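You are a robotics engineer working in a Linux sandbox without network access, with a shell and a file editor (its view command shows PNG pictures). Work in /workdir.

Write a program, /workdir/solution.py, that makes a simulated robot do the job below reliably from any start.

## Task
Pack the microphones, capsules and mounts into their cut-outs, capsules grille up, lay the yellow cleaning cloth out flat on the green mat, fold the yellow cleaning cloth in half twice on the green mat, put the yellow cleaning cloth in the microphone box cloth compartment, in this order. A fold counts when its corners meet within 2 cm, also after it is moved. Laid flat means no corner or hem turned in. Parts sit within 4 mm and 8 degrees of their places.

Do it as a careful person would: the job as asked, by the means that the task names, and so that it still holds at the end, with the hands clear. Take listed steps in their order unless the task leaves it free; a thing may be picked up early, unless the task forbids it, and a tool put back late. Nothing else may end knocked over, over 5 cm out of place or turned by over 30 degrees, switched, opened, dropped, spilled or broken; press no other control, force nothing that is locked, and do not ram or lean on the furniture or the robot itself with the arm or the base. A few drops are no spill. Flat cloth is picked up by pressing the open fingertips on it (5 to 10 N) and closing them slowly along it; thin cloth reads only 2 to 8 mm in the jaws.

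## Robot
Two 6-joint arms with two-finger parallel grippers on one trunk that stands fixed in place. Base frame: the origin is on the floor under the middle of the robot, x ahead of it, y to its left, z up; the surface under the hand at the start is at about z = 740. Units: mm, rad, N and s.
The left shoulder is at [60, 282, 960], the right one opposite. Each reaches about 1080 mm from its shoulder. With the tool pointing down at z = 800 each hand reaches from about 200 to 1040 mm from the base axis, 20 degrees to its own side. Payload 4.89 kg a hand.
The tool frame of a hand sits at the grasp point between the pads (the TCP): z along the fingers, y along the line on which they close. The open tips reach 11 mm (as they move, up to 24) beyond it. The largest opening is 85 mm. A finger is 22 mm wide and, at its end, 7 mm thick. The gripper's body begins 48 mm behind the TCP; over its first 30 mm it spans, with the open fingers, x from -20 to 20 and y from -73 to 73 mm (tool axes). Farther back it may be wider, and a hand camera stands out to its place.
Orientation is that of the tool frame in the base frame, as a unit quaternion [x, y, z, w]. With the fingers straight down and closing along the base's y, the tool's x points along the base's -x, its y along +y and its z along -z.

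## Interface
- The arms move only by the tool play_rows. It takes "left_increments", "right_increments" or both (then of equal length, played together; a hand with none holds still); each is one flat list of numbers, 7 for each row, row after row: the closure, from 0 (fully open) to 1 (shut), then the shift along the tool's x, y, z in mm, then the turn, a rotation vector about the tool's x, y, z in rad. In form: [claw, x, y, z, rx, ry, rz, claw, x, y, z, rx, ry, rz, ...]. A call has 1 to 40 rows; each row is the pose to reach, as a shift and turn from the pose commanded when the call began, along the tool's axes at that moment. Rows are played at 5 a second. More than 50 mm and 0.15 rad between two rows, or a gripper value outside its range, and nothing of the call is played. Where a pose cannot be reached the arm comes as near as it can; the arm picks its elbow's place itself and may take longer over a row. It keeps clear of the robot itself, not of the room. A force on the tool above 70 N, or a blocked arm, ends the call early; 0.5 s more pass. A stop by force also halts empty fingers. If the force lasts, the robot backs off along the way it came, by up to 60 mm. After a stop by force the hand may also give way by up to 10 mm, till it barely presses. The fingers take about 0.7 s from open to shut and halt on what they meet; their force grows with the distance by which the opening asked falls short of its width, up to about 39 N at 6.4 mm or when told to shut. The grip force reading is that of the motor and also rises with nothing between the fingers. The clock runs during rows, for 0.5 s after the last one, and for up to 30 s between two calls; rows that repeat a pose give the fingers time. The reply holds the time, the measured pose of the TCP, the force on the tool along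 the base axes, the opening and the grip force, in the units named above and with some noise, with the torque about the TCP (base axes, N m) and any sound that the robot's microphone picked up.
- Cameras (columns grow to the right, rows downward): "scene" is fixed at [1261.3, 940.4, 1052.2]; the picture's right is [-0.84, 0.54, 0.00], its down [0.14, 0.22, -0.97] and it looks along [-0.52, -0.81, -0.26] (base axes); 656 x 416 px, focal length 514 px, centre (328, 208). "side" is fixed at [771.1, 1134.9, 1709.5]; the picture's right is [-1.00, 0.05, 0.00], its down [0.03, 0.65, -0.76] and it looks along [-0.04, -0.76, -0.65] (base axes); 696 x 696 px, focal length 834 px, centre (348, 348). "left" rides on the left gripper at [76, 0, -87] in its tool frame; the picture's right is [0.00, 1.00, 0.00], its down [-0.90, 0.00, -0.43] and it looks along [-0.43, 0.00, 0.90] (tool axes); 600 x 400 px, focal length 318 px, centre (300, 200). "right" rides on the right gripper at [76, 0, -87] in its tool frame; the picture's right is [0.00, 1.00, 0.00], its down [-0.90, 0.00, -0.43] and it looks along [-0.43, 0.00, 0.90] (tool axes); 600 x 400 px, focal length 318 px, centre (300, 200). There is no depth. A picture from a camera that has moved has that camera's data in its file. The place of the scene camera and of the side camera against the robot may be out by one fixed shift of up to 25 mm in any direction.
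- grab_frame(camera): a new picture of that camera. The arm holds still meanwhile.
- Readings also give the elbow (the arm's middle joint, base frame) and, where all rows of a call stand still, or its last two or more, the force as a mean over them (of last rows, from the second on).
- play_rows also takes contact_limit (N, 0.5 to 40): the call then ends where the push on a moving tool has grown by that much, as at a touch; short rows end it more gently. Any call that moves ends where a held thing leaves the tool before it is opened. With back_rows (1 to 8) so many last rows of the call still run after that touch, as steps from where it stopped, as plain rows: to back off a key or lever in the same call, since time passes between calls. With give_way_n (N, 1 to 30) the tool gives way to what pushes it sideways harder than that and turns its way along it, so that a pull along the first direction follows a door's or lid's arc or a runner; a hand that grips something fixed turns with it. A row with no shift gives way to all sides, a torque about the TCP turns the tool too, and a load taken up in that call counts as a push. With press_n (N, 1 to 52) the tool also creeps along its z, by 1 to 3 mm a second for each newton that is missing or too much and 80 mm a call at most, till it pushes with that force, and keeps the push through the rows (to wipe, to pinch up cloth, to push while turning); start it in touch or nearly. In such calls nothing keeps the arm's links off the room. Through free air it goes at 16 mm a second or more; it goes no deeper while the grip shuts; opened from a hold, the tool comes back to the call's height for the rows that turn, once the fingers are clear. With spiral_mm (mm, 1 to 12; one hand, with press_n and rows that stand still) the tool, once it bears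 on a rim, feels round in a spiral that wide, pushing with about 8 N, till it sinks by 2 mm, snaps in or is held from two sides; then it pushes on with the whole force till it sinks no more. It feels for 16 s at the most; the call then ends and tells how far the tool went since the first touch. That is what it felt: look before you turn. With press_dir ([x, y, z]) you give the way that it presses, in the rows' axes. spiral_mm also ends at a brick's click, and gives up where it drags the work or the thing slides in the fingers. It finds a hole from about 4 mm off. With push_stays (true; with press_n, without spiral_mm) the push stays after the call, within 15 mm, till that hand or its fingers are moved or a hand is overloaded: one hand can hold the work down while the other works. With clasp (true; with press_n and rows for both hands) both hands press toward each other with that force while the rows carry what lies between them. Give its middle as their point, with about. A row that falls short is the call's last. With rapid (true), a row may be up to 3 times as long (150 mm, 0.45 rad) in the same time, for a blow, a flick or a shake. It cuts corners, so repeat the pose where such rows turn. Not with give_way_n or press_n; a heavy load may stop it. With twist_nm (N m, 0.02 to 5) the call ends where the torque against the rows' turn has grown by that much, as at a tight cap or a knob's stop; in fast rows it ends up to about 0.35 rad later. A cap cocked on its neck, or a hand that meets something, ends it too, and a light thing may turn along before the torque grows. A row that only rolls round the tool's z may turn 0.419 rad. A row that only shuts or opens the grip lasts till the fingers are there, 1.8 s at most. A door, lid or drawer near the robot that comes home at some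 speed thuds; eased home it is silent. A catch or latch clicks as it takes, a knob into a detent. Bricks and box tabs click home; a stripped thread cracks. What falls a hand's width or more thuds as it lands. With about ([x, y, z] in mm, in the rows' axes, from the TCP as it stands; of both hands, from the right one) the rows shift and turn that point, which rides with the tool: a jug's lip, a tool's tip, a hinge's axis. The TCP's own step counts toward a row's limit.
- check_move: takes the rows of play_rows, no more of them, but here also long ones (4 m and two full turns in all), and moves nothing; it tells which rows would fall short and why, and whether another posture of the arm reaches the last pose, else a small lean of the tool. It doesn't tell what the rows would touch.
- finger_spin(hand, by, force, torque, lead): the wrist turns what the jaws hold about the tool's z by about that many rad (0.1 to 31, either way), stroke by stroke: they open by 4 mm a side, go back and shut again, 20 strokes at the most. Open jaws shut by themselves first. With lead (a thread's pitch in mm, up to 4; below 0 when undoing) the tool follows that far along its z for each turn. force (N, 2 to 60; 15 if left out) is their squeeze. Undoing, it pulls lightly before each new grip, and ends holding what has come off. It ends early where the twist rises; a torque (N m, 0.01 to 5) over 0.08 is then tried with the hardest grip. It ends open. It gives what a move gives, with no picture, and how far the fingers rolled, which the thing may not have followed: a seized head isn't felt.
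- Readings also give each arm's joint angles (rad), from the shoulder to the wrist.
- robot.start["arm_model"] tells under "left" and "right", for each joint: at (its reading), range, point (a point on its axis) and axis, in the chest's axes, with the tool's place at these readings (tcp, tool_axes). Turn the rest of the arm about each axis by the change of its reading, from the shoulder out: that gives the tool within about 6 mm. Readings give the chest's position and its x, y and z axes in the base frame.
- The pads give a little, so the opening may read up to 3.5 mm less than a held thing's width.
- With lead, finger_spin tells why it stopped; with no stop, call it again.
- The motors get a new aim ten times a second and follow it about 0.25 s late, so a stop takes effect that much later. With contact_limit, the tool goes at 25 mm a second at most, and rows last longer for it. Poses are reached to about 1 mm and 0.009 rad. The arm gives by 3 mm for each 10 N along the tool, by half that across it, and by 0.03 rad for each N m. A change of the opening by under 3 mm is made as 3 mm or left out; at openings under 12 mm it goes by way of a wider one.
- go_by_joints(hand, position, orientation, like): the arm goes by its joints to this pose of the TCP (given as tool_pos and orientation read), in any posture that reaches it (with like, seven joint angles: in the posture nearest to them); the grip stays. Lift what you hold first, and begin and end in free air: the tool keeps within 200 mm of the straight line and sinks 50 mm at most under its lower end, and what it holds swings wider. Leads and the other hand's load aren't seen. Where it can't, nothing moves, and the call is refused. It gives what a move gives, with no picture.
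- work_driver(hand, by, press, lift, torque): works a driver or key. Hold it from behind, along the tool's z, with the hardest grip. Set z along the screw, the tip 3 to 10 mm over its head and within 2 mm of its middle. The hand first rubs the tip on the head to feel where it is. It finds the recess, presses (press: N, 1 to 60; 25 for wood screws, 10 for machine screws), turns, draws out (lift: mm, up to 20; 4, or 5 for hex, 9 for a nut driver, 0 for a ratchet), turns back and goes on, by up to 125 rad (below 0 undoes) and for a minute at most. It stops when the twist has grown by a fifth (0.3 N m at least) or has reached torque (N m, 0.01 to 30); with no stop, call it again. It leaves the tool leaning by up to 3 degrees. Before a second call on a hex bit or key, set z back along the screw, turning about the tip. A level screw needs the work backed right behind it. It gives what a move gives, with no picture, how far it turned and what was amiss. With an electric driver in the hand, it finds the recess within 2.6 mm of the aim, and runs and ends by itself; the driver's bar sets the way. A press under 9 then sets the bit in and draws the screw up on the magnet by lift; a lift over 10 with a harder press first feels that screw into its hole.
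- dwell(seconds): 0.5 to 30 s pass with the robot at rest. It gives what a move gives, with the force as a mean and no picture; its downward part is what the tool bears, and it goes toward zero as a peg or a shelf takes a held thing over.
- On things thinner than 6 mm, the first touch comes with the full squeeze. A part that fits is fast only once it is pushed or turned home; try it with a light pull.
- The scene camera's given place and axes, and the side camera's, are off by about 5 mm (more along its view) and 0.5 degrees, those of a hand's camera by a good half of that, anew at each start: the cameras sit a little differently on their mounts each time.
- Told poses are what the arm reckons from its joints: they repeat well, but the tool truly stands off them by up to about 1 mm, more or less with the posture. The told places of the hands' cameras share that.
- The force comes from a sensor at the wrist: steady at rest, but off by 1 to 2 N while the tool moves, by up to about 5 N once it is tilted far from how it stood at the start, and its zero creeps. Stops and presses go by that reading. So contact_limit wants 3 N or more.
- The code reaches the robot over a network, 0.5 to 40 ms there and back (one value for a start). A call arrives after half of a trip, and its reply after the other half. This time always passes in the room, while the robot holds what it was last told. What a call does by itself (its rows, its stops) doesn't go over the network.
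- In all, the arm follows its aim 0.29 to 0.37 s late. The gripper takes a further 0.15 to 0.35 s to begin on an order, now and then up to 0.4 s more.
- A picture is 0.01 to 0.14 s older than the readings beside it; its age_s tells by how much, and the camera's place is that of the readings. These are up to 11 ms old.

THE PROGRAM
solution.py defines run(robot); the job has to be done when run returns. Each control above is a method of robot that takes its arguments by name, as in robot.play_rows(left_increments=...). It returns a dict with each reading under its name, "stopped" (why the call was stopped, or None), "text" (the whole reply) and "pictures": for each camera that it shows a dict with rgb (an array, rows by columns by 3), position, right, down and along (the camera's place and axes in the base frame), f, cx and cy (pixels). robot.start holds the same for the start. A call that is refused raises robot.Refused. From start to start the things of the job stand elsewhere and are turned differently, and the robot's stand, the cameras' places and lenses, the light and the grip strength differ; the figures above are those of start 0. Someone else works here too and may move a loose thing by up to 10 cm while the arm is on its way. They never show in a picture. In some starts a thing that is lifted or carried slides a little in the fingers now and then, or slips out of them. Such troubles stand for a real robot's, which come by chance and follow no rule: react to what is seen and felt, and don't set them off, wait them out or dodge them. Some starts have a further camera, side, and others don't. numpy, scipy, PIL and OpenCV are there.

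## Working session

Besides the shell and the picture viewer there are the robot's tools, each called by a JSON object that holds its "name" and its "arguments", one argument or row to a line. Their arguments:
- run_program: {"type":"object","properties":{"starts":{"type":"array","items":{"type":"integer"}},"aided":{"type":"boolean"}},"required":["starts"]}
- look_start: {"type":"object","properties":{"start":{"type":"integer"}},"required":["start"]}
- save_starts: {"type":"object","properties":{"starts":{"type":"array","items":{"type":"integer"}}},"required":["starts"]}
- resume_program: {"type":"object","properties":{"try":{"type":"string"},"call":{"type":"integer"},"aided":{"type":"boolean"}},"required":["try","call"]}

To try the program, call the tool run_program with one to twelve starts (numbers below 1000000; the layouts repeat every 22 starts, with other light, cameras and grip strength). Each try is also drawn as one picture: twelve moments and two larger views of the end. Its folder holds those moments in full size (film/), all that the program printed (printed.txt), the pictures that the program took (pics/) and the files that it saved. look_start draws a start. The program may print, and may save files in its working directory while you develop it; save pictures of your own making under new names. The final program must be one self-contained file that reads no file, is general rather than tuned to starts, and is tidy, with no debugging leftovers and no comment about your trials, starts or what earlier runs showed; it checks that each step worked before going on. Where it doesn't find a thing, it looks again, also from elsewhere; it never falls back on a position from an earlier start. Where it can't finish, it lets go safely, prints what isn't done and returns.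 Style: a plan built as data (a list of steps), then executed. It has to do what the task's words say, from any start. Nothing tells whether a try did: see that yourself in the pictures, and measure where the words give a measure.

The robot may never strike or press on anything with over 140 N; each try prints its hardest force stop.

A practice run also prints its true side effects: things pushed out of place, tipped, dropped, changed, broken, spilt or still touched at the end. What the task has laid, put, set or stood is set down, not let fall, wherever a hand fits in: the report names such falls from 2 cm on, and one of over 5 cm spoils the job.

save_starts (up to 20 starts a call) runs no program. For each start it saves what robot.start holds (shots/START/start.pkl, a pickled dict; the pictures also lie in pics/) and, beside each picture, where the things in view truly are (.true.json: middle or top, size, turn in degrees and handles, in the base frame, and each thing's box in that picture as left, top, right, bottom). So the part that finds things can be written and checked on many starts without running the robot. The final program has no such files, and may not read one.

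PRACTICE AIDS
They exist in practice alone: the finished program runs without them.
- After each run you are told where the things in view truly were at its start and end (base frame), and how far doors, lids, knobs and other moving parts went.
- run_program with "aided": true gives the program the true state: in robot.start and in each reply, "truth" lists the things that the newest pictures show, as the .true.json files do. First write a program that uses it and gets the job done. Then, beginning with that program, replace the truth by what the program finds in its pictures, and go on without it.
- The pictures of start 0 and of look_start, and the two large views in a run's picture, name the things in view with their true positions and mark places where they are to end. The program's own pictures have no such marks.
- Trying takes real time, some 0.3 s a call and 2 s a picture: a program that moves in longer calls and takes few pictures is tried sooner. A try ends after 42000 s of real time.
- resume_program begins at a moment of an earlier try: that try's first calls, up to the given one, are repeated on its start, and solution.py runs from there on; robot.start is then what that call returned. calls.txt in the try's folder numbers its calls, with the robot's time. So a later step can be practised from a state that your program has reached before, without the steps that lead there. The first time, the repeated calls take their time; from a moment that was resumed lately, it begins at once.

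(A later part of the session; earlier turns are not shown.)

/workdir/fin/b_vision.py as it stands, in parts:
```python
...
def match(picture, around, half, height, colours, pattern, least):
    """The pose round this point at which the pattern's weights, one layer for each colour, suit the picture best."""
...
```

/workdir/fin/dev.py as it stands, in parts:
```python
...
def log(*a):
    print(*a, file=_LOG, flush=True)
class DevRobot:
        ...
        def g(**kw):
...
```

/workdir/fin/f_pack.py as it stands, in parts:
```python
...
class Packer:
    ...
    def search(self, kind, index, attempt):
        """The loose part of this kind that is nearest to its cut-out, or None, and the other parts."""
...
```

{"name": "run_program", "arguments": {
  "starts": [2245,2246,2248,2250,2251,2253,2255,2257,2259,2261,2264,2265],
  "aided": true
}}

```text
start 2245: the program ran to its end; ended at 521 s after 281 calls; force stops 0; side effects: none; picture: runs/042_start2245/film.png
truly, at the start (base frame, mm): microphone box middle [725.0, 58.0, 754.0], turned -124.0 degrees; pencil microphone middle [788.0, 46.0, 758.0], turned -30.0 degrees; microphone capsule middle [730.0, -39.0, 762.0], turned 56.0 degrees; swivel mount middle [762.0, 100.0, 764.0], turned -38.0 degrees; pencil microphone middle [830.0, 9.0, 758.0], turned -37.0 degrees; microphone capsule middle [778.0, -71.0, 762.0], turned 56.0 degrees; swivel mount middle [715.0, 29.0, 764.0], turned -31.0 degrees; yellow cleaning cloth middle [1033.0, 603.0, 757.0], its own corners [[1017.0, 489.0, 741.0], [1040.0, 585.0, 740.0], [1072.0, 719.0, 743.0], [953.0, 560.0, 742.0]], 29% lying open; green mat top [845.0, 350.0, 740.0], turned -135.0 degrees; microphone box cloth compartment top [777.0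, 23.0, 748.0], turned -124.0 degrees; blue jack lead middle [543.0, -189.0, 743.0]; red jack lead middle [592.0, -140.0, 743.0]; blue jack plug middle [637.0, -258.0, 747.0], turned -135.0 degrees; red jack plug middle [661.0, -234.0, 747.0], turned -135.0 degrees; blue jack plug middle [612.0, -284.0, 747.0], turned -135.0 degrees; red jack plug middle [687.0, -209.0, 747.0], turned -135.0 degrees
truly, at the end (base frame, mm): microphone box middle [725.0, 58.0, 754.0], turned -124.0 degrees; pencil microphone middle [642.0, 166.0, 759.0], turned 146.0 degrees; microphone capsule middle [592.0, 91.0, 762.0], turned 58.0 degrees; swivel mount middle [728.0, 31.0, 758.0], turned -58.0 degrees; pencil microphone middle [684.0, 140.0, 759.0], turned -34.0 degrees; microphone capsule middle [635.0, 62.0, 762.0], turned 57.0 degrees; swivel mount middle [563.0, 56.0, 764.0], turned -124.0 degrees; yellow cleaning cloth middle [1033.0, 603.0, 757.0], its own corners [[1017.0, 489.0, 741.0], [1040.0, 585.0, 740.0], [1072.0, 719.0, 743.0], [953.0, 560.0, 742.0]], 29% lying open; green mat top [845.0, 350.0, 740.0], turned -135.0 degrees; microphone box cloth compartment top [777.0, 23.0, 748.0], turned -124.0 degrees; red jack lead middle [592.0, -140.0, 743.0]; blue jack plug middle [612.0, -284.0, 747.0], turned -135.0 degrees; blue jack lead middle [543.0, -189.0, 743.0]; red jack plug middle [687.0, -209.0, 747.0], turned -135.0 degrees; blue jack plug middle [637.0, -258.0, 747.0], turned -135.0 degrees; red jack plug middle [661.0, -234.0, 747.0], turned -135.0 degrees
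pack microphone 1: the microphone did not go into its cut-out
out of time

start 2246: the program ran to its end; ended at 540 s after 276 calls; force stops 0; side effects: none; picture: runs/042_start2246/film.png
truly, at the start (base frame, mm): microphone box middle [745.0, 128.0, 754.0], turned -112.0 degrees; pencil microphone middle [810.0, 128.0, 758.0], turned -18.0 degrees; microphone capsule middle [769.0, 34.0, 762.0], turned 68.0 degrees; swivel mount middle [773.0, 176.0, 764.0], turned -26.0 degrees; pencil microphone middle [858.0, 101.0, 758.0], turned -25.0 degrees; microphone capsule middle [823.0, 12.0, 762.0], turned 68.0 degrees; swivel mount middle [741.0, 97.0, 764.0], turned -19.0 degrees; yellow cleaning cloth middle [1011.0, 600.0, 756.0], its own corners [[995.0, 486.0, 741.0], [1006.0, 575.0, 741.0], [1025.0, 709.0, 745.0], [958.0, 554.0, 741.0]], 27% lying open; green mat top [845.0, 350.0, 740.0], turned -135.0 degrees; microphone box cloth compartment top [803.0, 104.0, 748.0], turned -112.0 degrees; blue jack lead middle [543.0, -189.0, 743.0]; red jack lead middle [592.0, -140.0, 743.0]; blue jack plug middle [612.0, -284.0, 747.0], turned -135.0 degrees; blue jack plug middle [637.0, -258.0, 747.0], turned -135.0 degrees; red jack plug middle [661.0, -234.0, 747.0], turned -135.0 degrees; red jack plug middle [687.0, -209.0, 747.0], turned -135.0 degrees
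truly, at the end (base frame, mm): microphone box middle [745.0, 128.0, 754.0], turned -112.0 degrees; pencil microphone middle [643.0, 218.0, 759.0], turned 158.0 degrees; microphone capsule middle [609.0, 134.0, 762.0], turned -30.0 degrees; swivel mount middle [588.0, 94.0, 764.0], turned -112.0 degrees; pencil microphone middle [688.0, 199.0, 759.0], turned -22.0 degrees; microphone capsule middle [655.0, 115.0, 762.0], turned 64.0 degrees; swivel mount middle [753.0, 145.0, 764.0], turned -156.0 degrees; yellow cleaning cloth middle [1011.0, 600.0, 756.0], its own corners [[995.0, 486.0, 741.0], [1006.0, 575.0, 741.0], [1025.0, 709.0, 745.0], [958.0, 554.0, 741.0]], 27% lying open; green mat top [845.0, 350.0, 740.0], turned -135.0 degrees; microphone box cloth compartment top [803.0, 104.0, 748.0], turned -112.0 degrees; red jack lead middle [592.0, -140.0, 743.0]; blue jack plug middle [612.0, -284.0, 747.0], turned -135.0 degrees; red jack plug middle [687.0, -209.0, 747.0], turned -135.0 degrees; blue jack lead middle [543.0, -189.0, 743.0]; blue jack plug middle [637.0, -258.0, 747.0], turned -135.0 degrees; red jack plug middle [661.0, -234.0, 747.0], turned -135.0 degrees
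out of time

start 2248: the program ran to its end; ended at 531 s after 287 calls; force stops 0; side effects: none; picture: runs/042_start2248/film.png
truly, at the start (base frame, mm): microphone box middle [677.0, 77.0, 754.0], turned -143.0 degrees; pencil microphone middle [733.0, 44.0, 758.0], turned -49.0 degrees; microphone capsule middle [649.0, -16.0, 762.0], turned 37.0 degrees; swivel mount middle [725.0, 104.0, 764.0], turned -57.0 degrees; pencil microphone middle [760.0, -4.0, 758.0], turned -56.0 degrees; microphone capsule middle [684.0, -62.0, 762.0], turned 37.0 degrees; swivel mount middle [657.0, 53.0, 764.0], turned -50.0 degrees; yellow cleaning cloth middle [1053.0, 503.0, 759.0], its own corners [[1036.0, 389.0, 741.0], [1058.0, 484.0, 741.0], [1103.0, 602.0, 743.0], [964.0, 476.0, 742.0]], 29% lying open; green mat top [845.0, 279.0, 740.0], turned -135.0 degrees; microphone box cloth compartment top [714.0, 27.0, 748.0], turned -143.0 degrees; blue jack lead middle [543.0, -260.0, 743.0]; red jack lead middle [592.0, -211.0, 743.0]; blue jack plug middle [612.0, -354.0, 747.0], turned -135.0 degrees; blue jack plug middle [637.0, -329.0, 747.0], turned -135.0 degrees; red jack plug middle [661.0, -305.0, 747.0], turned -135.0 degrees; red jack plug middle [687.0, -279.0, 747.0], turned -135.0 degrees
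truly, at the end (base frame, mm): microphone box middle [676.0, 77.0, 754.0], turned -143.0 degrees; pencil microphone middle [635.0, 207.0, 759.0], turned 127.0 degrees; microphone capsule middle [564.0, 152.0, 762.0], turned -121.0 degrees; swivel mount middle [643.0, 32.0, 758.0], turned 117.0 degrees; pencil microphone middle [666.0, 167.0, 759.0], turned -53.0 degrees; microphone capsule middle [593.0, 112.0, 762.0], turned 31.0 degrees; swivel mount middle [525.0, 129.0, 764.0], turned 37.0 degrees; yellow cleaning cloth middle [1053.0, 503.0, 759.0], its own corners [[1036.0, 389.0, 741.0], [1058.0, 484.0, 741.0], [1103.0, 602.0, 743.0], [964.0, 476.0, 742.0]], 29% lying open; green mat top [845.0, 279.0, 740.0], turned -135.0 degrees; microphone box cloth compartment top [714.0, 27.0, 748.0], turned -143.0 degrees; blue jack lead middle [543.0, -260.0, 743.0]; blue jack plug middle [612.0, -354.0, 747.0], turned -135.0 degrees; blue jack plug middle [637.0, -329.0, 747.0], turned -135.0 degrees; red jack lead middle [592.0, -211.0, 743.0]; red jack plug middle [661.0, -305.0, 747.0], turned -135.0 degrees; red jack plug middle [687.0, -279.0, 747.0], turned -135.0 degrees
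out of time

start 2250: the program ran to its end; ended at 520 s after 271 calls; force stops 0; side effects: none; picture: runs/042_start2250/film.png
truly, at the start (base frame, mm): microphone box middle [678.0, 146.0, 754.0], turned 35.0 degrees; pencil microphone middle [623.0, 181.0, 758.0], turned 129.0 degrees; microphone capsule middle [708.0, 239.0, 762.0], turned -145.0 degrees; swivel mount middle [629.0, 121.0, 764.0], turned 121.0 degrees; pencil microphone middle [597.0, 230.0, 758.0], turned 122.0 degrees; microphone capsule middle [675.0, 286.0, 762.0], turned -145.0 degrees; swivel mount middle [698.0, 170.0, 764.0], turned 128.0 degrees; yellow cleaning cloth middle [1039.0, 563.0, 760.0], its own corners [[1040.0, 452.0, 741.0], [1042.0, 546.0, 740.0], [1043.0, 694.0, 743.0], [998.0, 482.0, 766.0]], 27% lying open; green mat top [845.0, 279.0, 740.0], turned -135.0 degrees; microphone box cloth compartment top [642.0, 198.0, 748.0], turned 35.0 degrees; red jack plug middle [687.0, -279.0, 747.0], turned -135.0 degrees; red jack lead middle [592.0, -211.0, 743.0]; red jack plug middle [661.0, -305.0, 747.0], turned -135.0 degrees; blue jack plug middle [637.0, -329.0, 747.0], turned -135.0 degrees; blue jack lead middle [543.0, -260.0, 743.0]; blue jack plug middle [612.0, -354.0, 747.0], turned -135.0 degrees
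truly, at the end (base frame, mm): microphone box middle [678.0, 146.0, 754.0], turned 35.0 degrees; pencil microphone middle [716.0, 15.0, 759.0], turned -55.0 degrees; microphone capsule middle [762.0, 109.0, 762.0], turned -34.0 degrees; swivel mount middle [744.0, 125.0, 780.0], turned -144.0 degrees; pencil microphone middle [686.0, 58.0, 759.0], turned 125.0 degrees; microphone capsule middle [790.0, 69.0, 762.0], turned -172.0 degrees; swivel mount middle [830.0, 91.0, 764.0], turned 35.0 degrees; yellow cleaning cloth middle [1039.0, 563.0, 760.0], its own corners [[1040.0, 452.0, 741.0], [1042.0, 546.0, 740.0], [1043.0, 694.0, 743.0], [998.0, 482.0, 766.0]], 27% lying open; green mat top [845.0, 279.0, 740.0], turned -135.0 degrees; microphone box cloth compartment top [642.0, 198.0, 748.0], turned 35.0 degrees; blue jack lead middle [543.0, -260.0, 743.0]; blue jack plug middle [612.0, -354.0, 747.0], turned -135.0 degrees; blue jack plug middle [637.0, -329.0, 747.0], turned -135.0 degrees; red jack lead middle [592.0, -211.0, 743.0]; red jack plug middle [661.0, -305.0, 747.0], turned -135.0 degrees; red jack plug middle [687.0, -279.0, 747.0], turned -135.0 degrees
out of time

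start 2251: the program ran to its end; ended at 421 s after 237 calls; force stops 0; side effects: none; picture: runs/042_start2251/film.png
truly, at the start (base frame, mm): microphone box middle [682.0, 124.0, 754.0], turned 166.0 degrees; pencil microphone middle [692.0, 59.0, 758.0], turned -100.0 degrees; microphone capsule middle [593.0, 86.0, 762.0], turned -14.0 degrees; swivel mount middle [734.0, 103.0, 764.0], turned -108.0 degrees; pencil microphone middle [672.0, 8.0, 758.0], turned -107.0 degrees; microphone capsule middle [579.0, 30.0, 762.0], turned -14.0 degrees; swivel mount middle [651.0, 123.0, 764.0], turned -101.0 degrees; yellow cleaning cloth middle [990.0, 506.0, 758.0], its own corners [[968.0, 396.0, 741.0], [997.0, 490.0, 741.0], [990.0, 632.0, 741.0], [924.0, 453.0, 743.0]], 28% lying open; green mat top [845.0, 279.0, 740.0], turned -135.0 degrees; microphone box cloth compartment top [667.0, 62.0, 748.0], turned 166.0 degrees; blue jack lead middle [543.0, -260.0, 743.0]; red jack lead middle [592.0, -211.0, 743.0]; blue jack plug middle [637.0, -329.0, 747.0], turned -135.0 degrees; red jack plug middle [661.0, -305.0, 747.0], turned -135.0 degrees; blue jack plug middle [612.0, -354.0, 747.0], turned -135.0 degrees; red jack plug middle [687.0, -279.0, 747.0], turned -135.0 degrees
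truly, at the end (base frame, mm): microphone box middle [682.0, 124.0, 754.0], turned 166.0 degrees; pencil microphone middle [756.0, 237.0, 759.0], turned 76.0 degrees; microphone capsule middle [669.0, 259.0, 762.0], turned 5.0 degrees; swivel mount middle [612.0, 215.0, 764.0], turned -14.0 degrees; pencil microphone middle [745.0, 187.0, 758.0], turned -104.0 degrees; microphone capsule middle [657.0, 210.0, 762.0], turned 42.0 degrees; swivel mount middle [625.0, 274.0, 764.0], turned -14.0 degrees; yellow cleaning cloth middle [990.0, 506.0, 758.0], its own corners [[968.0, 396.0, 741.0], [997.0, 490.0, 741.0], [990.0, 632.0, 741.0], [924.0, 453.0, 743.0]], 28% lying open; green mat top [845.0, 279.0, 740.0], turned -135.0 degrees; microphone box cloth compartment top [667.0, 62.0, 748.0], turned 166.0 degrees; blue jack lead middle [543.0, -260.0, 743.0]; blue jack plug middle [612.0, -354.0, 747.0], turned -135.0 degrees; blue jack plug middle [637.0, -329.0, 747.0], turned -135.0 degrees; red jack lead middle [592.0, -211.0, 743.0]; red jack plug middle [661.0, -305.0, 747.0], turned -135.0 degrees; red jack plug middle [687.0, -279.0, 747.0], turned -135.0 degrees
[]

start 2253: the program ran to its end; ended at 529 s after 269 calls; force stops 0; side effects: none; picture: runs/042_start2253/film.png
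truly, at the start (base frame, mm): microphone box middle [711.0, 95.0, 754.0], turned -84.0 degrees; pencil microphone middle [768.0, 126.0, 758.0], turned 10.0 degrees; microphone capsule middle [778.0, 24.0, 762.0], turned 96.0 degrees; swivel mount middle [713.0, 150.0, 764.0], turned 2.0 degrees; pencil microphone middle [824.0, 125.0, 758.0], turned 3.0 degrees; microphone capsule middle [835.0, 30.0, 762.0], turned 96.0 degrees; swivel mount middle [723.0, 66.0, 764.0], turned 9.0 degrees; yellow cleaning cloth middle [1052.0, 570.0, 757.0], its own corners [[1026.0, 456.0, 741.0], [1041.0, 556.0, 741.0], [1075.0, 698.0, 743.0], [984.0, 510.0, 741.0]], 28% lying open; green mat top [845.0, 350.0, 740.0], turned -135.0 degrees; microphone box cloth compartment top [774.0, 102.0, 748.0], turned -84.0 degrees; red jack plug middle [687.0, -209.0, 747.0], turned -135.0 degrees; red jack plug middle [661.0, -234.0, 747.0], turned -135.0 degrees; blue jack plug middle [637.0, -258.0, 747.0], turned -135.0 degrees; red jack lead middle [592.0, -140.0, 743.0]; blue jack plug middle [612.0, -284.0, 747.0], turned -135.0 degrees; blue jack lead middle [543.0, -189.0, 743.0]
truly, at the end (base frame, mm): microphone box middle [709.0, 94.0, 754.0], turned -84.0 degrees; pencil microphone middle [578.0, 110.0, 764.0], turned 97.0 degrees; microphone capsule middle [587.0, 35.0, 762.0], turned 69.0 degrees; swivel mount middle [728.0, 151.0, 764.0], turned -4.0 degrees; pencil microphone middle [628.0, 131.0, 758.0], turned 6.0 degrees; microphone capsule middle [636.0, 40.0, 762.0], turned 65.0 degrees; swivel mount middle [640.0, -2.0, 765.0], turned -84.0 degrees; yellow cleaning cloth middle [1052.0, 570.0, 757.0], its own corners [[1026.0, 456.0, 741.0], [1041.0, 556.0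, 741.0], [1075.0, 698.0, 743.0], [984.0, 510.0, 741.0]], 28% lying open; green mat top [845.0, 350.0, 740.0], turned -135.0 degrees; microphone box cloth compartment top [772.0, 101.0, 748.0], turned -84.0 degrees; red jack lead middle [592.0, -140.0, 743.0]; red jack plug middle [687.0, -209.0, 747.0], turned -135.0 degrees; blue jack lead middle [543.0, -189.0, 743.0]; blue jack plug middle [612.0, -284.0, 747.0], turned -135.0 degrees; red jack plug middle [661.0, -234.0, 747.0], turned -135.0 degrees; blue jack plug middle [637.0, -258.0, 747.0], turned -135.0 degrees
pack mount 1: the mount did not go into its cut-out
out of time

start 2255: the program ran to its end; ended at 550 s after 303 calls; force stops 0; side effects: none; picture: runs/042_start2255/film.png
truly, at the start (base frame, mm): microphone box middle [742.0, 89.0, 754.0], turned 92.0 degrees; pencil microphone middle [683.0, 62.0, 758.0], turned -174.0 degrees; microphone capsule middle [682.0, 165.0, 762.0], turned -88.0 degrees; swivel mount middle [736.0, 34.0, 764.0], turned 178.0 degrees; pencil microphone middle [628.0, 68.0, 758.0], turned 179.0 degrees; microphone capsule middle [624.0, 163.0, 762.0], turned -88.0 degrees; swivel mount middle [733.0, 119.0, 764.0], turned -175.0 degrees; yellow cleaning cloth middle [1020.0, 593.0, 758.0], its own corners [[1004.0, 479.0, 741.0], [1013.0, 571.0, 741.0], [1046.0, 690.0, 745.0], [975.0, 542.0, 753.0]], 24% lying open; green mat top [845.0, 350.0, 740.0], turned -135.0 degrees; microphone box cloth compartment top [679.0, 87.0, 748.0], turned 92.0 degrees; blue jack lead middle [543.0, -189.0, 743.0]; red jack lead middle [592.0, -140.0, 743.0]; blue jack plug middle [612.0, -284.0, 747.0], turned -135.0 degrees; blue jack plug middle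 [637.0, -258.0, 747.0], turned -135.0 degrees; red jack plug middle [661.0, -234.0, 747.0], turned -135.0 degrees; red jack plug middle [687.0, -209.0, 747.0], turned -135.0 degrees
truly, at the end (base frame, mm): microphone box middle [742.0, 89.0, 754.0], turned 92.0 degrees; pencil microphone middle [872.0, 48.0, 759.0], turned -179.0 degrees; microphone capsule middle [869.0, 139.0, 762.0], turned -105.0 degrees; swivel mount middle [763.0, 50.0, 764.0], turned -85.0 degrees; pencil microphone middle [821.0, 46.0, 759.0], turned -178.0 degrees; microphone capsule middle [819.0, 137.0, 762.0], turned -89.0 degrees; swivel mount middle [872.0, 185.0, 764.0], turned -88.0 degrees; yellow cleaning cloth middle [1020.0, 593.0, 758.0], its own corners [[1004.0, 479.0, 741.0], [1013.0, 571.0, 741.0], [1046.0, 690.0, 745.0], [975.0, 542.0, 753.0]], 24% lying open; green mat top [845.0, 350.0, 740.0], turned -135.0 degrees; microphone box cloth compartment top [679.0, 87.0, 748.0], turned 92.0 degrees; red jack lead middle [592.0, -140.0, 743.0]; red jack plug middle [687.0, -209.0, 747.0], turned -135.0 degrees; red jack plug middle [661.0, -234.0, 747.0], turned -135.0 degrees; blue jack plug middle [612.0, -284.0, 747.0], turned -135.0 degrees; blue jack lead middle [543.0, -189.0, 743.0]; blue jack plug middle [637.0, -258.0, 747.0], turned -135.0 degrees
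pack microphone 2: the microphone did not go into its cut-out
out of time

start 2257: the program ran to its end; ended at 524 s after 260 calls; force stops 0; side effects: none; picture: runs/042_start2257/film.png
truly, at the start (base frame, mm): microphone box middle [672.0, 49.0, 754.0], turned 48.0 degrees; pencil microphone middle [611.0, 70.0, 758.0], turned 142.0 degrees; microphone capsule middle [680.0, 146.0, 762.0], turned -132.0 degrees; swivel mount middle [630.0, 13.0, 764.0], turned 134.0 degrees; pencil microphone middle [574.0, 112.0, 758.0], turned 135.0 degrees; microphone capsule middle [637.0, 184.0, 762.0], turned -132.0 degrees; swivel mount middle [686.0, 77.0, 764.0], turned 141.0 degrees; yellow cleaning cloth middle [1011.0, 580.0, 756.0], its own corners [[988.0, 459.0, 741.0], [1006.0, 558.0, 741.0], [1023.0, 698.0, 743.0], [950.0, 531.0, 742.0]], 27% lying open; green mat top [845.0, 350.0, 740.0], turned -135.0 degrees; microphone box cloth compartment top [625.0, 91.0, 748.0], turned 48.0 degrees; blue jack plug middle [612.0, -284.0, 747.0], turned -135.0 degrees; blue jack plug middle [637.0, -258.0, 747.0], turned -135.0 degrees; red jack plug middle [661.0, -234.0, 747.0], turned -135.0 degrees; blue jack lead middle [543.0, -189.0, 743.0]; red jack plug middle [687.0, -209.0, 747.0], turned -135.0 degrees; red jack lead middle [592.0, -140.0, 743.0]
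truly, at the end (base frame, mm): microphone box middle [672.0, 49.0, 754.0], turned 48.0 degrees; pencil microphone middle [739.0, -70.0, 759.0], turned 138.0 degrees; microphone capsule middle [680.0, 146.0, 762.0], turned -132.0 degrees; swivel mount middle [633.0, 10.0, 764.0], turned 138.0 degrees; pencil microphone middle [667.0, 8.0, 759.0], turned 139.0 degrees; microphone capsule middle [637.0, 184.0, 762.0], turned -132.0 degrees; swivel mount middle [680.0, 82.0, 764.0], turned 131.0 degrees; yellow cleaning cloth middle [1011.0, 580.0, 756.0], its own corners [[988.0, 459.0, 741.0], [1006.0, 558.0, 741.0], [1023.0, 698.0, 743.0], [950.0, 531.0, 742.0]], 27% lying open; green mat top [845.0, 350.0, 740.0], turned -135.0 degrees; microphone box cloth compartment top [625.0, 91.0, 748.0], turned 48.0 degrees; red jack lead middle [592.0, -140.0, 743.0]; blue jack plug middle [612.0, -284.0, 747.0], turned -135.0 degrees; blue jack lead middle [543.0, -189.0, 743.0]; red jack plug middle [687.0, -209.0, 747.0], turned -135.0 degrees; blue jack plug middle [637.0, -258.0, 747.0], turned -135.0 degrees; red jack plug middle [661.0, -234.0, 747.0], turned -135.0 degrees
pack microphone 1: the microphone did not go into its cut-out
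pack microphone 1: the microphone did not go into its cut-out
out of time

start 2259: the program ran to its end; ended at 528 s after 249 calls; force stops 0; side effects: none; picture: runs/042_start2259/film.png
truly, at the start (base frame, mm): microphone box middle [493.0, -83.0, 754.0], turned 63.0 degrees; pencil microphone middle [428.0, -78.0, 758.0], turned 157.0 degrees; microphone capsule middle [478.0, 13.0, 762.0], turned -117.0 degrees; swivel mount middle [461.0, -128.0, 764.0], turned 149.0 degrees; pencil microphone middle [383.0, -46.0, 758.0], turned 150.0 degrees; microphone capsule middle [426.0, 40.0, 762.0], turned -117.0 degrees; swivel mount middle [500.0, -53.0, 764.0], turned 156.0 degrees; yellow cleaning cloth middle [385.0, 493.0, 759.0], its own corners [[451.0, 400.0, 741.0], [401.0, 479.0, 740.0], [359.0, 604.0, 744.0], [359.0, 414.0, 743.0]], 26% lying open; green mat top [400.0, 195.0, 740.0], turned -90.0 degrees; microphone box cloth compartment top [437.0, -54.0, 748.0], turned 63.0 degrees; blue jack plug middle [683.0, -418.0, 747.0], turned -90.0 degrees; blue jack plug middle [683.0, -382.0, 747.0], turned -90.0 degrees; red jack plug middle [683.0, -348.0, 747.0], turned -90.0 degrees; red jack plug middle [683.0, -312.0, 747.0], turned -90.0 degrees; blue jack lead middle [568.0, -400.0, 743.0]; red jack lead middle [568.0, -330.0, 743.0]
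truly, at the end (base frame, mm): microphone box middle [496.0, -85.0, 754.0], turned 62.0 degrees; pencil microphone middle [590.0, -184.0, 759.0], turned -28.0 degrees; microphone capsule middle [631.0, -103.0, 762.0], turned -113.0 degrees; swivel mount middle [463.0, -129.0, 764.0], turned 149.0 degrees; pencil microphone middle [545.0, -160.0, 759.0], turned 152.0 degrees; microphone capsule middle [490.0, 28.0, 759.0], turned -105.0 degrees; swivel mount middle [480.0, -52.0, 764.0], turned -165.0 degrees; yellow cleaning cloth middle [385.0, 493.0, 759.0], its own corners [[451.0, 400.0, 741.0], [401.0, 479.0, 740.0], [359.0, 604.0, 744.0], [359.0, 414.0, 743.0]], 26% lying open; green mat top [400.0, 195.0, 740.0], turned -90.0 degrees; microphone box cloth compartment top [440.0, -56.0, 748.0], turned 62.0 degrees; red jack lead middle [568.0, -330.0, 743.0]; red jack plug middle [683.0, -312.0, 747.0], turned -90.0 degrees; red jack plug middle [683.0, -348.0, 747.0], turned -90.0 degrees; red t-shirt middle [553.0, 667.0, 784.0], its own corners (two of the hem, then the upper outer ends) [[647.0, 675.0, 744.0], [543.0, 648.0, 742.0], [634.0, 796.0, 752.0], [622.0, 608.0, 741.0]], the middle of its top edge [443.0, 699.0, 744.0], 12% lying open; blue jack lead middle [568.0, -400.0, 743.0]; blue jack plug middle [683.0, -382.0, 747.0], turned -90.0 degrees
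pack capsule 2: the capsule did not go into its cut-out
out of time

start 2261: the program ran to its end; ended at 537 s after 280 calls; force stops 0; side effects: none; picture: runs/042_start2261/film.png
truly, at the start (base frame, mm): microphone box middle [646.0, 187.0, 754.0], turned -50.0 degrees; pencil microphone middle [675.0, 245.0, 758.0], turned 44.0 degrees; microphone capsule middle [740.0, 165.0, 762.0], turned 130.0 degrees; swivel mount middle [616.0, 235.0, 764.0], turned 36.0 degrees; pencil microphone middle [722.0, 275.0, 758.0], turned 37.0 degrees; microphone capsule middle [785.0, 203.0, 762.0], turned 130.0 degrees; swivel mount middle [671.0, 170.0, 764.0], turned 43.0 degrees; yellow cleaning cloth middle [1027.0, 601.0, 758.0], its own corners [[1016.0, 486.0, 741.0], [1027.0, 575.0, 741.0], [1042.0, 713.0, 745.0], [973.0, 564.0, 741.0]], 27% lying open; green mat top [845.0, 279.0, 740.0], turned -135.0 degrees; microphone box cloth compartment top [694.0, 228.0, 748.0], turned -50.0 degrees; red jack lead middle [592.0, -210.0, 743.0]; blue jack lead middle [543.0, -260.0, 743.0]; red jack plug middle [661.0, -305.0, 747.0], turned -135.0 degrees; red jack plug middle [687.0, -279.0, 747.0], turned -135.0 degrees; blue jack plug middle [637.0, -329.0, 747.0], turned -135.0 degrees; blue jack plug middle [612.0, -354.0, 747.0], turned -135.0 degrees
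truly, at the end (base frame, mm): microphone box middle [644.0, 186.0, 754.0], turned -50.0 degrees; pencil microphone middle [516.0, 137.0, 759.0], turned -140.0 degrees; microphone capsule middle [576.0, 68.0, 762.0], turned 120.0 degrees; swivel mount middle [645.0, 312.0, 764.0], turned 151.0 degrees; pencil microphone middle [555.0, 169.0, 758.0], turned 40.0 degrees; microphone capsule middle [614.0, 100.0, 762.0], turned 152.0 degrees; swivel mount middle [601.0, 30.0, 764.0], turned -50.0 degrees; yellow cleaning cloth middle [1027.0, 601.0, 758.0], its own corners [[1016.0, 486.0, 741.0], [1027.0, 575.0, 741.0], [1042.0, 713.0, 745.0], [973.0, 564.0, 741.0]], 27% lying open; green mat top [845.0, 279.0, 740.0], turned -135.0 degrees; microphone box cloth compartment top [692.0, 226.0, 748.0], turned -50.0 degrees; blue jack lead middle [543.0, -260.0, 743.0]; blue jack plug middle [612.0, -354.0, 747.0], turned -135.0 degrees; blue jack plug middle [637.0, -329.0, 747.0], turned -135.0 degrees; red jack lead middle [592.0, -210.0, 743.0]; red jack plug middle [661.0, -305.0, 747.0], turned -135.0 degrees; red jack plug middle [687.0, -279.0, 747.0], turned -135.0 degrees
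out of time

start 2264: the program ran to its end; ended at 529 s after 280 calls; force stops 0; side effects: none; picture: runs/042_start2264/film.png
truly, at the start (base frame, mm): microphone box middle [693.0, -89.0, 754.0], turned 36.0 degrees; pencil microphone middle [637.0, -56.0, 758.0], turned 130.0 degrees; microphone capsule middle [721.0, 4.0, 762.0], turned -144.0 degrees; swivel mount middle [644.0, -116.0, 764.0], turned 122.0 degrees; pencil microphone middle [610.0, -7.0, 758.0], turned 123.0 degrees; microphone capsule middle [687.0, 50.0, 762.0], turned -144.0 degrees; swivel mount middle [712.0, -65.0, 764.0], turned 129.0 degrees; yellow cleaning cloth middle [1010.0, 423.0, 759.0], its own corners [[996.0, 308.0, 741.0], [1008.0, 403.0, 741.0], [1040.0, 543.0, 742.0], [948.0, 371.0, 741.0]], 25% lying open; green mat top [845.0, 208.0, 740.0], turned -135.0 degrees; microphone box cloth compartment top [655.0, -39.0, 748.0], turned 36.0 degrees; red jack plug middle [661.0, -376.0, 747.0], turned -135.0 degrees; blue jack plug middle [637.0, -400.0, 747.0], turned -135.0 degrees; red jack plug middle [686.0, -350.0, 747.0], turned -135.0 degrees; red jack lead middle [592.0, -281.0, 743.0]; blue jack lead middle [543.0, -331.0, 743.0]; blue jack plug middle [612.0, -425.0, 747.0], turned -135.0 degrees
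truly, at the end (base frame, mm): microphone box middle [693.0, -89.0, 754.0], turned 37.0 degrees; pencil microphone middle [734.0, -219.0, 758.0], turned -53.0 degrees; microphone capsule middle [777.0, -124.0, 762.0], turned -118.0 degrees; swivel mount middle [585.0, -51.0, 758.0], turned 97.0 degrees; pencil microphone middle [703.0, -178.0, 759.0], turned -53.0 degrees; microphone capsule middle [806.0, -164.0, 762.0], turned -172.0 degrees; swivel mount middle [850.0, -144.0, 772.0], turned -76.0 degrees; yellow cleaning cloth middle [1010.0, 423.0, 759.0], its own corners [[996.0, 308.0, 741.0], [1008.0, 403.0, 741.0], [1040.0, 543.0, 742.0], [948.0, 371.0, 741.0]], 25% lying open; green mat top [845.0, 208.0, 740.0], turned -135.0 degrees; microphone box cloth compartment top [656.0, -39.0, 748.0], turned 37.0 degrees; red jack lead middle [592.0, -281.0, 743.0]; red jack plug middle [686.0, -350.0, 747.0], turned -135.0 degrees; blue jack lead middle [543.0, -331.0, 743.0]; red jack plug middle [661.0, -376.0, 747.0], turned -135.0 degrees; blue jack plug middle [637.0, -400.0, 747.0], turned -135.0 degrees
out of time

start 2265: the program ran to its end; ended at 540 s after 286 calls; force stops 0; side effects: none; picture: runs/042_start2265/film.png
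truly, at the start (base frame, mm): microphone box middle [704.0, 50.0, 754.0], turned -168.0 degrees; pencil microphone middle [740.0, -4.0, 758.0], turned -74.0 degrees; microphone capsule middle [639.0, -23.0, 762.0], turned 12.0 degrees; swivel mount middle [759.0, 53.0, 764.0], turned -82.0 degrees; pencil microphone middle [745.0, -59.0, 758.0], turned -81.0 degrees; microphone capsule middle [651.0, -79.0, 762.0], turned 12.0 degrees; swivel mount middle [676.0, 36.0, 764.0], turned -75.0 degrees; yellow cleaning cloth middle [1043.0, 539.0, 758.0], its own corners [[1024.0, 431.0, 741.0], [1033.0, 511.0, 741.0], [1089.0, 642.0, 741.0], [959.0, 508.0, 741.0]], 27% lying open; green mat top [845.0, 279.0, 740.0], turned -135.0 degrees; microphone box cloth compartment top [716.0, -12.0, 748.0], turned -168.0 degrees; blue jack plug middle [637.0, -329.0, 747.0], turned -135.0 degrees; red jack plug middle [661.0, -305.0, 747.0], turned -135.0 degrees; blue jack plug middle [612.0, -354.0, 747.0], turned -135.0 degrees; red jack plug middle [687.0, -279.0, 747.0], turned -135.0 degrees; blue jack lead middle [543.0, -260.0, 743.0]; red jack lead middle [592.0, -211.0, 743.0]
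truly, at the end (base frame, mm): microphone box middle [704.0, 50.0, 754.0], turned -168.0 degrees; pencil microphone middle [721.0, 185.0, 758.0], turned 102.0 degrees; microphone capsule middle [633.0, 166.0, 762.0], turned 90.0 degrees; swivel mount middle [761.0, 45.0, 764.0], turned -78.0 degrees; pencil microphone middle [733.0, 135.0, 759.0], turned -78.0 degrees; microphone capsule middle [660.0, -47.0, 759.0], turned -128.0 degrees; swivel mount middle [682.0, 21.0, 764.0], turned -63.0 degrees; yellow cleaning cloth middle [1043.0, 539.0, 758.0], its own corners [[1024.0, 431.0, 741.0], [1033.0, 511.0, 741.0], [1089.0, 642.0, 741.0], [959.0, 508.0, 741.0]], 27% lying open; green mat top [845.0, 279.0, 740.0], turned -135.0 degrees; microphone box cloth compartment top [717.0, -12.0, 748.0], turned -168.0 degrees; red jack lead middle [592.0, -211.0, 743.0]; blue jack lead middle [543.0, -260.0, 743.0]; blue jack plug middle [612.0, -354.0, 747.0], turned -135.0 degrees; red jack plug middle [687.0, -279.0, 747.0], turned -135.0 degrees; blue jack plug middle [637.0, -329.0, 747.0], turned -135.0 degrees; red jack plug middle [661.0, -305.0, 747.0], turned -135.0 degrees
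pack microphone 1: the microphone did not go into its cut-out
out of time
```

```bash
cd /workdir && cat > u26.py <<'EOF'
import sys,re,glob
for s in sys.argv[2:]:
    out=[];pic=0
    for l in open(f'runs/{sys.argv[1]}_start{s}/log.txt'):
        l=l.strip(); m=re.search(r'pic p(\d+)',l)
        if m: pic=int(m[1])
        if l.startswith('STEP pack'): out.append('\n'+l[10:])
        elif l.startswith('TRUE'): out.append('\n  T'+re.sub(r'[\[\]() ]','',l[4:].replace('), (',';')))
        elif l.startswith('PART'):
            m=re.match(r'PART \w+ \[(.*?)\] (\S+) (\S+) \((.*?)\) (\w+) \[(.*?)\]',l); g=m[6].split(', ')
            out.append(f"p{pic} {[round(float(x)) for x in m[1].split()]} y{m[2]} L{m[3][:-2]} {'' if m[5]=='True' else 'F'+m[4].replace('.0','').replace(' ','')} l{g[2]} r{g[-1]}")
        elif l.startswith(('DROPPED','NUDGE','put back','FAILED','grasp','MEET','Trace')): out.append(l.split()[0][:4])
        elif l.startswith('seated?'): out.append('s'+l.split()[-2])
    print(s,' '.join(out))
EOF
python3 u26.py 042 2245 2246 2248 2250 2251 2253
```

```text
2245 
microphone 1 
  T-26,60,18,90;-19,115,18,90 p8 [-25, 59] y4 L8  l-0.0 r20.0 gras DROP 
  T-34,-10,19,90;-18,116,19,90 p11 [-33, -11] y179 L8  l-0.0 r9.35 gras 
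  T-34,-10,18,90;-18,115,19,90 p14 [-33, -12] y-180 L8  l-0.0 r8.56 gras 
  T-33,-12,19,90;-18,116,19,90 p17 [-33, -13] y-180 L8  l-0.0 r7.1 NUDG 
  T-33,-10,18,90;-18,115,19,90 p19 [-33, -11] y179 L8  l-0.0 r8.78 gras 
  T-34,-17,19,90;-18,115,19,90 p22 [-34, -19] y179 L8  l-0.0 r1.29 gras 
  T-34,-15,18,90;-18,115,19,90 p25 [-34, -17] y179 L8  l-0.0 r3.47 NUDG 
  T-32,-10,18,90;-19,115,19,90 p27 [-32, -12] y179 L8  l-0.0 r8.39 gras 
  T-32,-11,18,90;-18,115,19,90 p30 [-31, -12] y177 L8  l-0.0 r6.98 NUDG 
  T-31,-5,18,90;-19,116,19,90 p32 [-31, -6] y177 L8  l-0.0 r10.51 gras FAIL 
microphone 1 
  T-31,-6,18,90;-19,116,19,90 p34 [-31, -6] y-180 L8  l-0.0 r11.75 gras s0.92 
microphone 2 
  T-45,-128,19,90;-18,116,19,90 p38 [-19, 115] y177 L8  l-0.0 r20.0 gras s0.67 
capsule 1 
  T77,59,22,0;77,116,22,0 p42 [78, 58] y124 L8  l-0.0 r20.0 gras s1.0 
capsule 2 
  T45,-128,22,0;77,116,22,0 p46 [78, 116] y124 L8  l-0.0 r20.0 gras s1.0 
mount 1 
  T-55,18,24,0;30,17,24,0 p50 [31, 16] y169 L8  l-0.0 r20.0 gras DROP 
  T-56,17,24,0;76,-96,34,0 p53 [76, -97] y-71 L18  l-0.0 r6.62 gras s0.94 
mount 2 
  T-55,18,24,0;90,-133,24,0 p57 [-55, 17] y178 L8  l-0.0 r20.0 gras DROP 
  T35,12,18,90;90,-133,24,0 p60 [31, 17] y-70 L8  l-0.0 r20.0 
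  T35,12,18,90;90,-133,24,0 p65 [33, 18] y-89 L8  l-0.0 r20.0 gras 
  T40,22,18,90;90,-133,24,0 p70 [37, 28] y132 L8  l-0.0 r20.0 gras 
  T20,18,18,90;91,-133,24,0 p75 [16, 24] y-75 L8  l-0.0 r20.0 
  T20,18,18,90;90,-133,24,0
2246 
microphone 1 
  T-24,60,18,90;-17,115,18,90 p8 [-25, 60] y4 L8  l-0.0 r20.0 gras DROP 
  T-28,37,19,90;-17,115,18,90 p11 [-30, 37] y-180 L8  l-0.0 r5.6 gras s0.92 
microphone 2 
  T-45,-128,18,90;-17,115,18,90 p15 [-18, 114] y177 L8  l-0.0 r20.0 gras DROP 
  T-45,-129,19,90;-41,-80,23,85 p18 [-40, -80] y179 L8  l-0.0 r18.82 s0.75 gras s0.67 
capsule 1 
  T79,57,22,0;79,116,22,0 p22 [78, 57] y107 L8  l-0.0 r20.0 gras DROP 
  T44,-115,28,90;79,116,22,0 p25 [42, -113] y-113 L18 F28,21,21 l0.52 r5.5 gras 
  T-3,70,22,0;79,115,22,0 p27 [-4, 70] y112 L8  l-0.0 r20.0 gras s1.0 
capsule 2 
  T46,-128,22,0;79,116,22,0 p31 [78, 115] y115 L8  l-0.0 r20.0 gras s1.0 
mount 1 
  T-51,2,24,0;31,8,24,0 p35 [36, -119] y112 L18  l-0.0 r-2.99 NUDG 
  T-51,2,24,0;31,8,24,0 p37 [30, 8] y-176 L8  l-0.0 r20.0 gras DROP 
  T-51,1,24,0;59,27,18,90 p40 [58, 37] y-150 L8  l-0.0 r20.0 gras 
  T-50,2,24,0;58,30,18,90 p43 [56, 39] y-90 L8  l-0.0 r20.0 gras 
  T-51,2,24,0;39,41,18,90 p48 [37, 49] y128 L8  l-0.0 r20.0 gras 
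  T-51,1,24,0;56,44,18,90 p53 [-51, 2] y-171 L8  l-0.0 r20.0 gras s1.0 
mount 2 
  T91,-133,24,0;57,44,18,90 p57 [36, -118] y-106 L18  l-0.0 r-6.13 NUDG 
  T91,-133,24,0;56,44,18,90 p59 [54, 51] y-104 L8  l-0.0 r20.0 gras 
  T91,-133,24,0;52,42,18,90 p64 [49, 45] y82 L8 F33,32,20 l-0.0 r20.0 gras 
  T92,-132,24,0;-9,15,18,90 p66 [-12, 18] y-88 L8 F33,20,32 l0.52 r20.0 gras 
  T91,-133,24,0;-13,15,18,90 p68 [-15, 15] y-88 L8 F33,32,20 l0.52 r20.0 gras 
  T91,-133,24,0;-15,22,24,0 p70 [-16, 22] y-113 L8  l-0.0 r20.0 gras DROP 
  T91,-133,24,0;-18,1,24,0
2248 
microphone 1 
  T-25,60,18,90;-18,115,18,90 p8 [-25, 59] y4 L8  l-0.0 r20.0 gras DROP 
  T-26,11,19,90;-17,114,18,90 p11 [-27, 10] y8 L8  l-0.0 r11.34 gras s0.75 
microphone 2 
  T-45,-130,19,90;-18,115,18,90 p15 [-219, -106] y5 L0  l-0.0 r20.0 
  T-44,-131,19,90;-17,114,18,90 p18 [-18, 114] y177 L8  l-0.0 r20.0 gras s0.75 
capsule 1 
  T78,58,22,0;78,116,22,0 p22 [78, 58] y143 L8  l-0.0 r20.0 gras DROP 
  T101,-10,18,90;78,115,22,0 p25 [99, -10] y-47 L8 F28,21,21 l-0.0 r2.51 gras 
  T13,35,18,90;80,116,22,0 p27 [-74, -125] y154 L18 F21,21,28 l-0.79 r-4.93 NUDG 
  T12,35,18,90;79,116,22,0 p29 [10, 35] y-67 L8 F28,21,21 l0.52 r20.0 gras 
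  T13,45,22,0;79,115,22,0 p31 [12, 44] y143 L8  l-0.0 r20.0 gras s1.0 
capsule 2 
  T45,-127,22,0;79,116,22,0 p35 [78, 116] y143 L8  l-0.0 r20.0 gras DROP 
  T46,-128,22,0;69,-4,19,90 p38 [67, -3] y-82 L8 F28,21,21 l0.52 r-3.12 NUDG 
  T46,-127,22,0;64,12,18,90 p40 [64, 13] y-87 L8 F28,21,21 l-0.0 r8.65 gras 
  T45,-128,22,0;11,36,18,90 p42 [10, 36] y-67 L8 F28,21,21 l0.52 r20.0 gras 
  T46,-128,22,0;14,46,22,0 p44 [12, 46] y143 L8  l-0.0 r20.0 gras s1.0 
mount 1 
  T-67,37,24,0;37,-19,24,0 p48 [38, -20] y-154 L8  l-0.0 r1.38 gras s0.88 
mount 2 
  T-67,37,24,0;90,-132,24,0 p52 [-68, 37] y-160 L8  l-0.0 r20.0 gras DROP 
  T74,3,18,90;91,-133,24,0 p55 [74, 12] y-73 L8  l-0.0 r20.0 gras 
  T73,8,18,90;91,-132,24,0 p60 [75, 16] y-91 L8  l-0.0 r20.0 gras 
  T76,8,18,90;89,-132,24,0 p65 [78, 16] y-86 L8  l-0.0 r20.0 gras 
  T76,13,18,90;91,-133,24,0 p70 [78, 19] y-85 L8  l-0.0 r20.0 gras 
  T58,16,18,90;91,-132,24,0 p75 [58, 23] y-72 L8  l-0.0 r20.0 gras 
  T54,16,18,90;90,-132,24,0
2250 
microphone 1 
  T-26,60,18,90;-19,115,18,90 p8 [-25, 60] y4 L8  l-0.0 r20.0 gras DROP 
  T-35,8,19,90;-19,115,19,90 p11 [-35, 7] y3 L8  l-0.0 r15.46 gras s0.92 
microphone 2 
  T-47,-129,19,90;-20,114,19,90 p15 [-18, 114] y177 L8  l-0.0 r20.0 gras DROP 
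  T-47,-129,19,90;-19,97,19,90 p18 [-18, 97] y177 L8  l-0.0 r20.0 gras s1.0 
capsule 1 
  T77,58,22,0;77,115,22,0 p22 [78, 58] y-44 L8  l-0.0 r19.63 gras DROP 
  T92,-5,19,90;78,116,22,0 p25 [-1, -127] y-1 L18 F28,21,21 l0.52 r5.89 gras 
  T92,-5,19,90;77,115,22,0 p27 [93, -6] y-35 L8 F28,21,21 l-0.0 r10.52 gras 
  T-63,103,18,90;77,116,22,0 p29 [78, 116] y-35 L8  l-0.0 r20.0 gras s1.0 
capsule 2 
  T-62,103,18,90;45,-128,22,0 p34 [-60, 101] y119 L8 F28,21,21 l0.52 r20.0 gras 
  T-59,94,22,0;45,-128,22,0 p36 [-58, 94] y-35 L8  l-0.0 r20.0 gras s1.0 
mount 1 
  T-62,19,24,0;26,42,24,0 p40 [38, -68] y54 L18  l-0.0 r-6.3 NUDG 
  T-62,20,24,0;27,42,24,0 p42 [28, 42] y128 L8  l-0.0 r20.0 gras DROP 
  T-62,19,24,0;54,-14,24,0 p45 [43, -115] y122 L18  l-0.0 r5.45 
  T-63,20,24,0;53,-14,24,0 p48 [55, -14] y81 L8  l-0.0 r10.58 gras s0.94 
mount 2 
  T-62,19,24,0;90,-134,24,0 p52 [-61, 19] y9 L8  l-0.0 r20.0 gras DROP 
  T40,-56,40,28;90,-134,24,0 p56 [44, -126] y124 L18 F33,32,20 l-0.0 r1.99 gras 
  T40,-56,40,28;90,-134,24,0 p58 [41, -65] y47 L18  l-0.0 r-6.92 NUDG 
  T40,-56,40,28;90,-134,24,0 p60 [41, -64] y40 L18  l-0.0 r-6.24 NUDG 
  T40,-56,40,28;90,-134,24,0 p63 [45, -127] y114 L18 F33,32,20 l-0.0 r4.9 gras 
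  T40,-56,40,28;90,-133,24,0 p65 [40, -61] y77 L18  l-0.0 r20.0 NUDG 
  T40,-56,40,28;90,-133,24,0
2251 
microphone 1 
  T-25,60,18,90;-18,115,18,90 p8 [-25, 59] y4 L8  l-0.0 r20.0 gras DROP 
  T-35,-11,19,90;-18,114,18,90 p11 [-35, -12] y0 L8  l-0.0 r4.46 gras s0.92 
microphone 2 
  T-45,-128,19,90;-18,115,19,90 p15 [-18, 114] y177 L8  l-0.0 r20.0 gras DROP 
  T-46,-128,19,90;-44,-58,29,90 p18 [-44, -58] y-180 L18  l-0.0 r-1.99 NUDG 
  T-45,-128,19,90;-41,-54,28,90 p20 [-44, -54] y-180 L18  l-0.0 r0.99 NUDG 
  T-46,-128,19,90;-43,-55,29,90 p22 [-44, -54] y-180 L18  l-0.0 r-0.0 NUDG 
  T-45,-128,19,90;-42,-57,29,90 p24 [-43, -58] y-180 L18  l-0.0 r-3.0 NUDG 
  T-45,-128,19,90;-41,-55,28,90 p26 [-42, -54] y-180 L18  l-0.0 r0.5 NUDG 
  T-45,-127,19,90;-42,-77,24,85 p28 [-43, -76] y-180 L8  l-0.0 r15.89 s0.92 gras s1.0 
capsule 1 
  T78,58,22,0;78,115,22,0 p32 [78, 58] y-172 L8  l-0.0 r20.0 gras DROP 
  T48,-103,32,0;77,115,22,0 p35 [48, -102] y-166 L18  l-0.0 r20.0 gras s1.0 
capsule 2 
  T44,-129,22,0;78,115,22,0 p39 [78, 116] y-163 L8  l-0.0 r20.0 gras DROP 
  T44,-128,22,0;96,75,19,90 p42 [95, 75] y-11 L8 F28,21,21 l0.52 r9.68 gras 
  T45,-128,22,0;54,83,22,0 p44 [54, 82] y-166 L8  l-0.0 r20.0 gras s1.0 
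mount 1 
  T-56,18,24,0;30,13,24,0 p48 [31, 13] y-8 L8  l-0.0 r20.0 gras s0.88 
mount 2 
  T-56,18,24,0;91,-133,24,0 p52 [-56, 19] y-164 L8  l-0.0 r20.0 gras s0.81 s1.0 s0.94 s1.0 s1.0 s0.94 s1.0
2253 
microphone 1 
  T-25,60,18,90;-18,115,18,90 p8 [-25, 60] y4 L8  l-0.0 r20.0 gras DROP 
  T-34,-13,19,90;-18,115,19,90 p11 [-34, -13] y177 L8  l-0.0 r5.91 gras s0.75 
microphone 2 
  T-45,-129,18,90;-18,115,19,90 p15 [-18, 114] y177 L8  l-0.0 r20.0 gras DROP 
  T-45,-129,18,90;-32,-3,19,90 p18 [-32, -4] y178 L8  l-0.0 r15.59 gras put 
  T-45,-130,18,90;-31,103,19,90 p22 [-204, 24] y21 L0  l-0.0 r20.0 
  T-45,-129,18,90;-31,104,19,90 p25 [-32, 103] y-180 L8  l-0.0 r20.0 gras s0.92 
capsule 1 
  T78,59,22,0;78,116,22,0 p29 [78, 58] y77 L8  l-0.0 r13.68 gras DROP 
  T58,-86,32,0;78,116,22,0 p32 [-1, -131] y-1 L18 F28,21,21 l0.52 r5.1 gras 
  T59,-87,32,0;78,115,22,0 p34 [58, -87] y84 L18  l-0.0 r20.0 gras s1.0 
capsule 2 
  T46,-128,22,0;78,116,22,0 p38 [78, 116] y76 L8  l-0.0 r20.0 gras DROP 
  T46,-128,22,0;55,-5,22,0 p41 [0, -132] y-1 L18 F28,21,21 l0.52 r5.2 gras 
  T46,-129,22,0;56,-5,22,0 p43 [56, -5] y84 L8  l-0.0 r10.32 gras s1.0 
mount 1 
  T-54,25,24,0;34,33,24,0 p47 [34, 34] y173 L8  l-0.0 r20.0 gras DROP 
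  T-54,25,24,0;88,-79,25,91 p50 [87, -87] y129 L18  l-0.0 r14.04 
  T-54,24,24,0;88,-80,25,91 p53 [38, -117] y-149 L18  l-0.0 r-9.19 NUDG 
  T-54,25,24,0;88,-79,25,91 p55 [90, -87] y-171 L18  l-0.0 r16.55 
  T-55,25,24,0;88,-79,25,91 p59 [90, -86] y159 L18  l-0.0 r20.0 NUDG 
  T-54,25,24,0;88,-80,25,91 p61 [90, -86] y159 L18  l-0.0 r16.78 
  T-54,25,24,0;88,-79,25,91 p65 [90, -86] y-171 L18  l-0.0 r16.58 
  T-54,25,24,0;88,-79,25,91 p69 [90, -86] y84 L18  l-0.0 r19.25 NUDG 
  T-54,24,24,0;88,-80,25,91 p71 [90, -86] y-179 L18  l-0.0 r20.0 
  T-54,25,24,0;89,-79,25,91 p75 [89, -86] y-164 L18  l-0.0 r18.57 FAIL 
mount 1 
  T-54,25,24,0;88,-79,25,91 p78 [84, -79] y166 L18  l-0.0 r14.12 
  T-54,25,24,0;88,-79,25,91 p81 [90, -87] y159 L18  l-0.0 r18.01 
  T-54,25,24,0;88,-80,25,91
```

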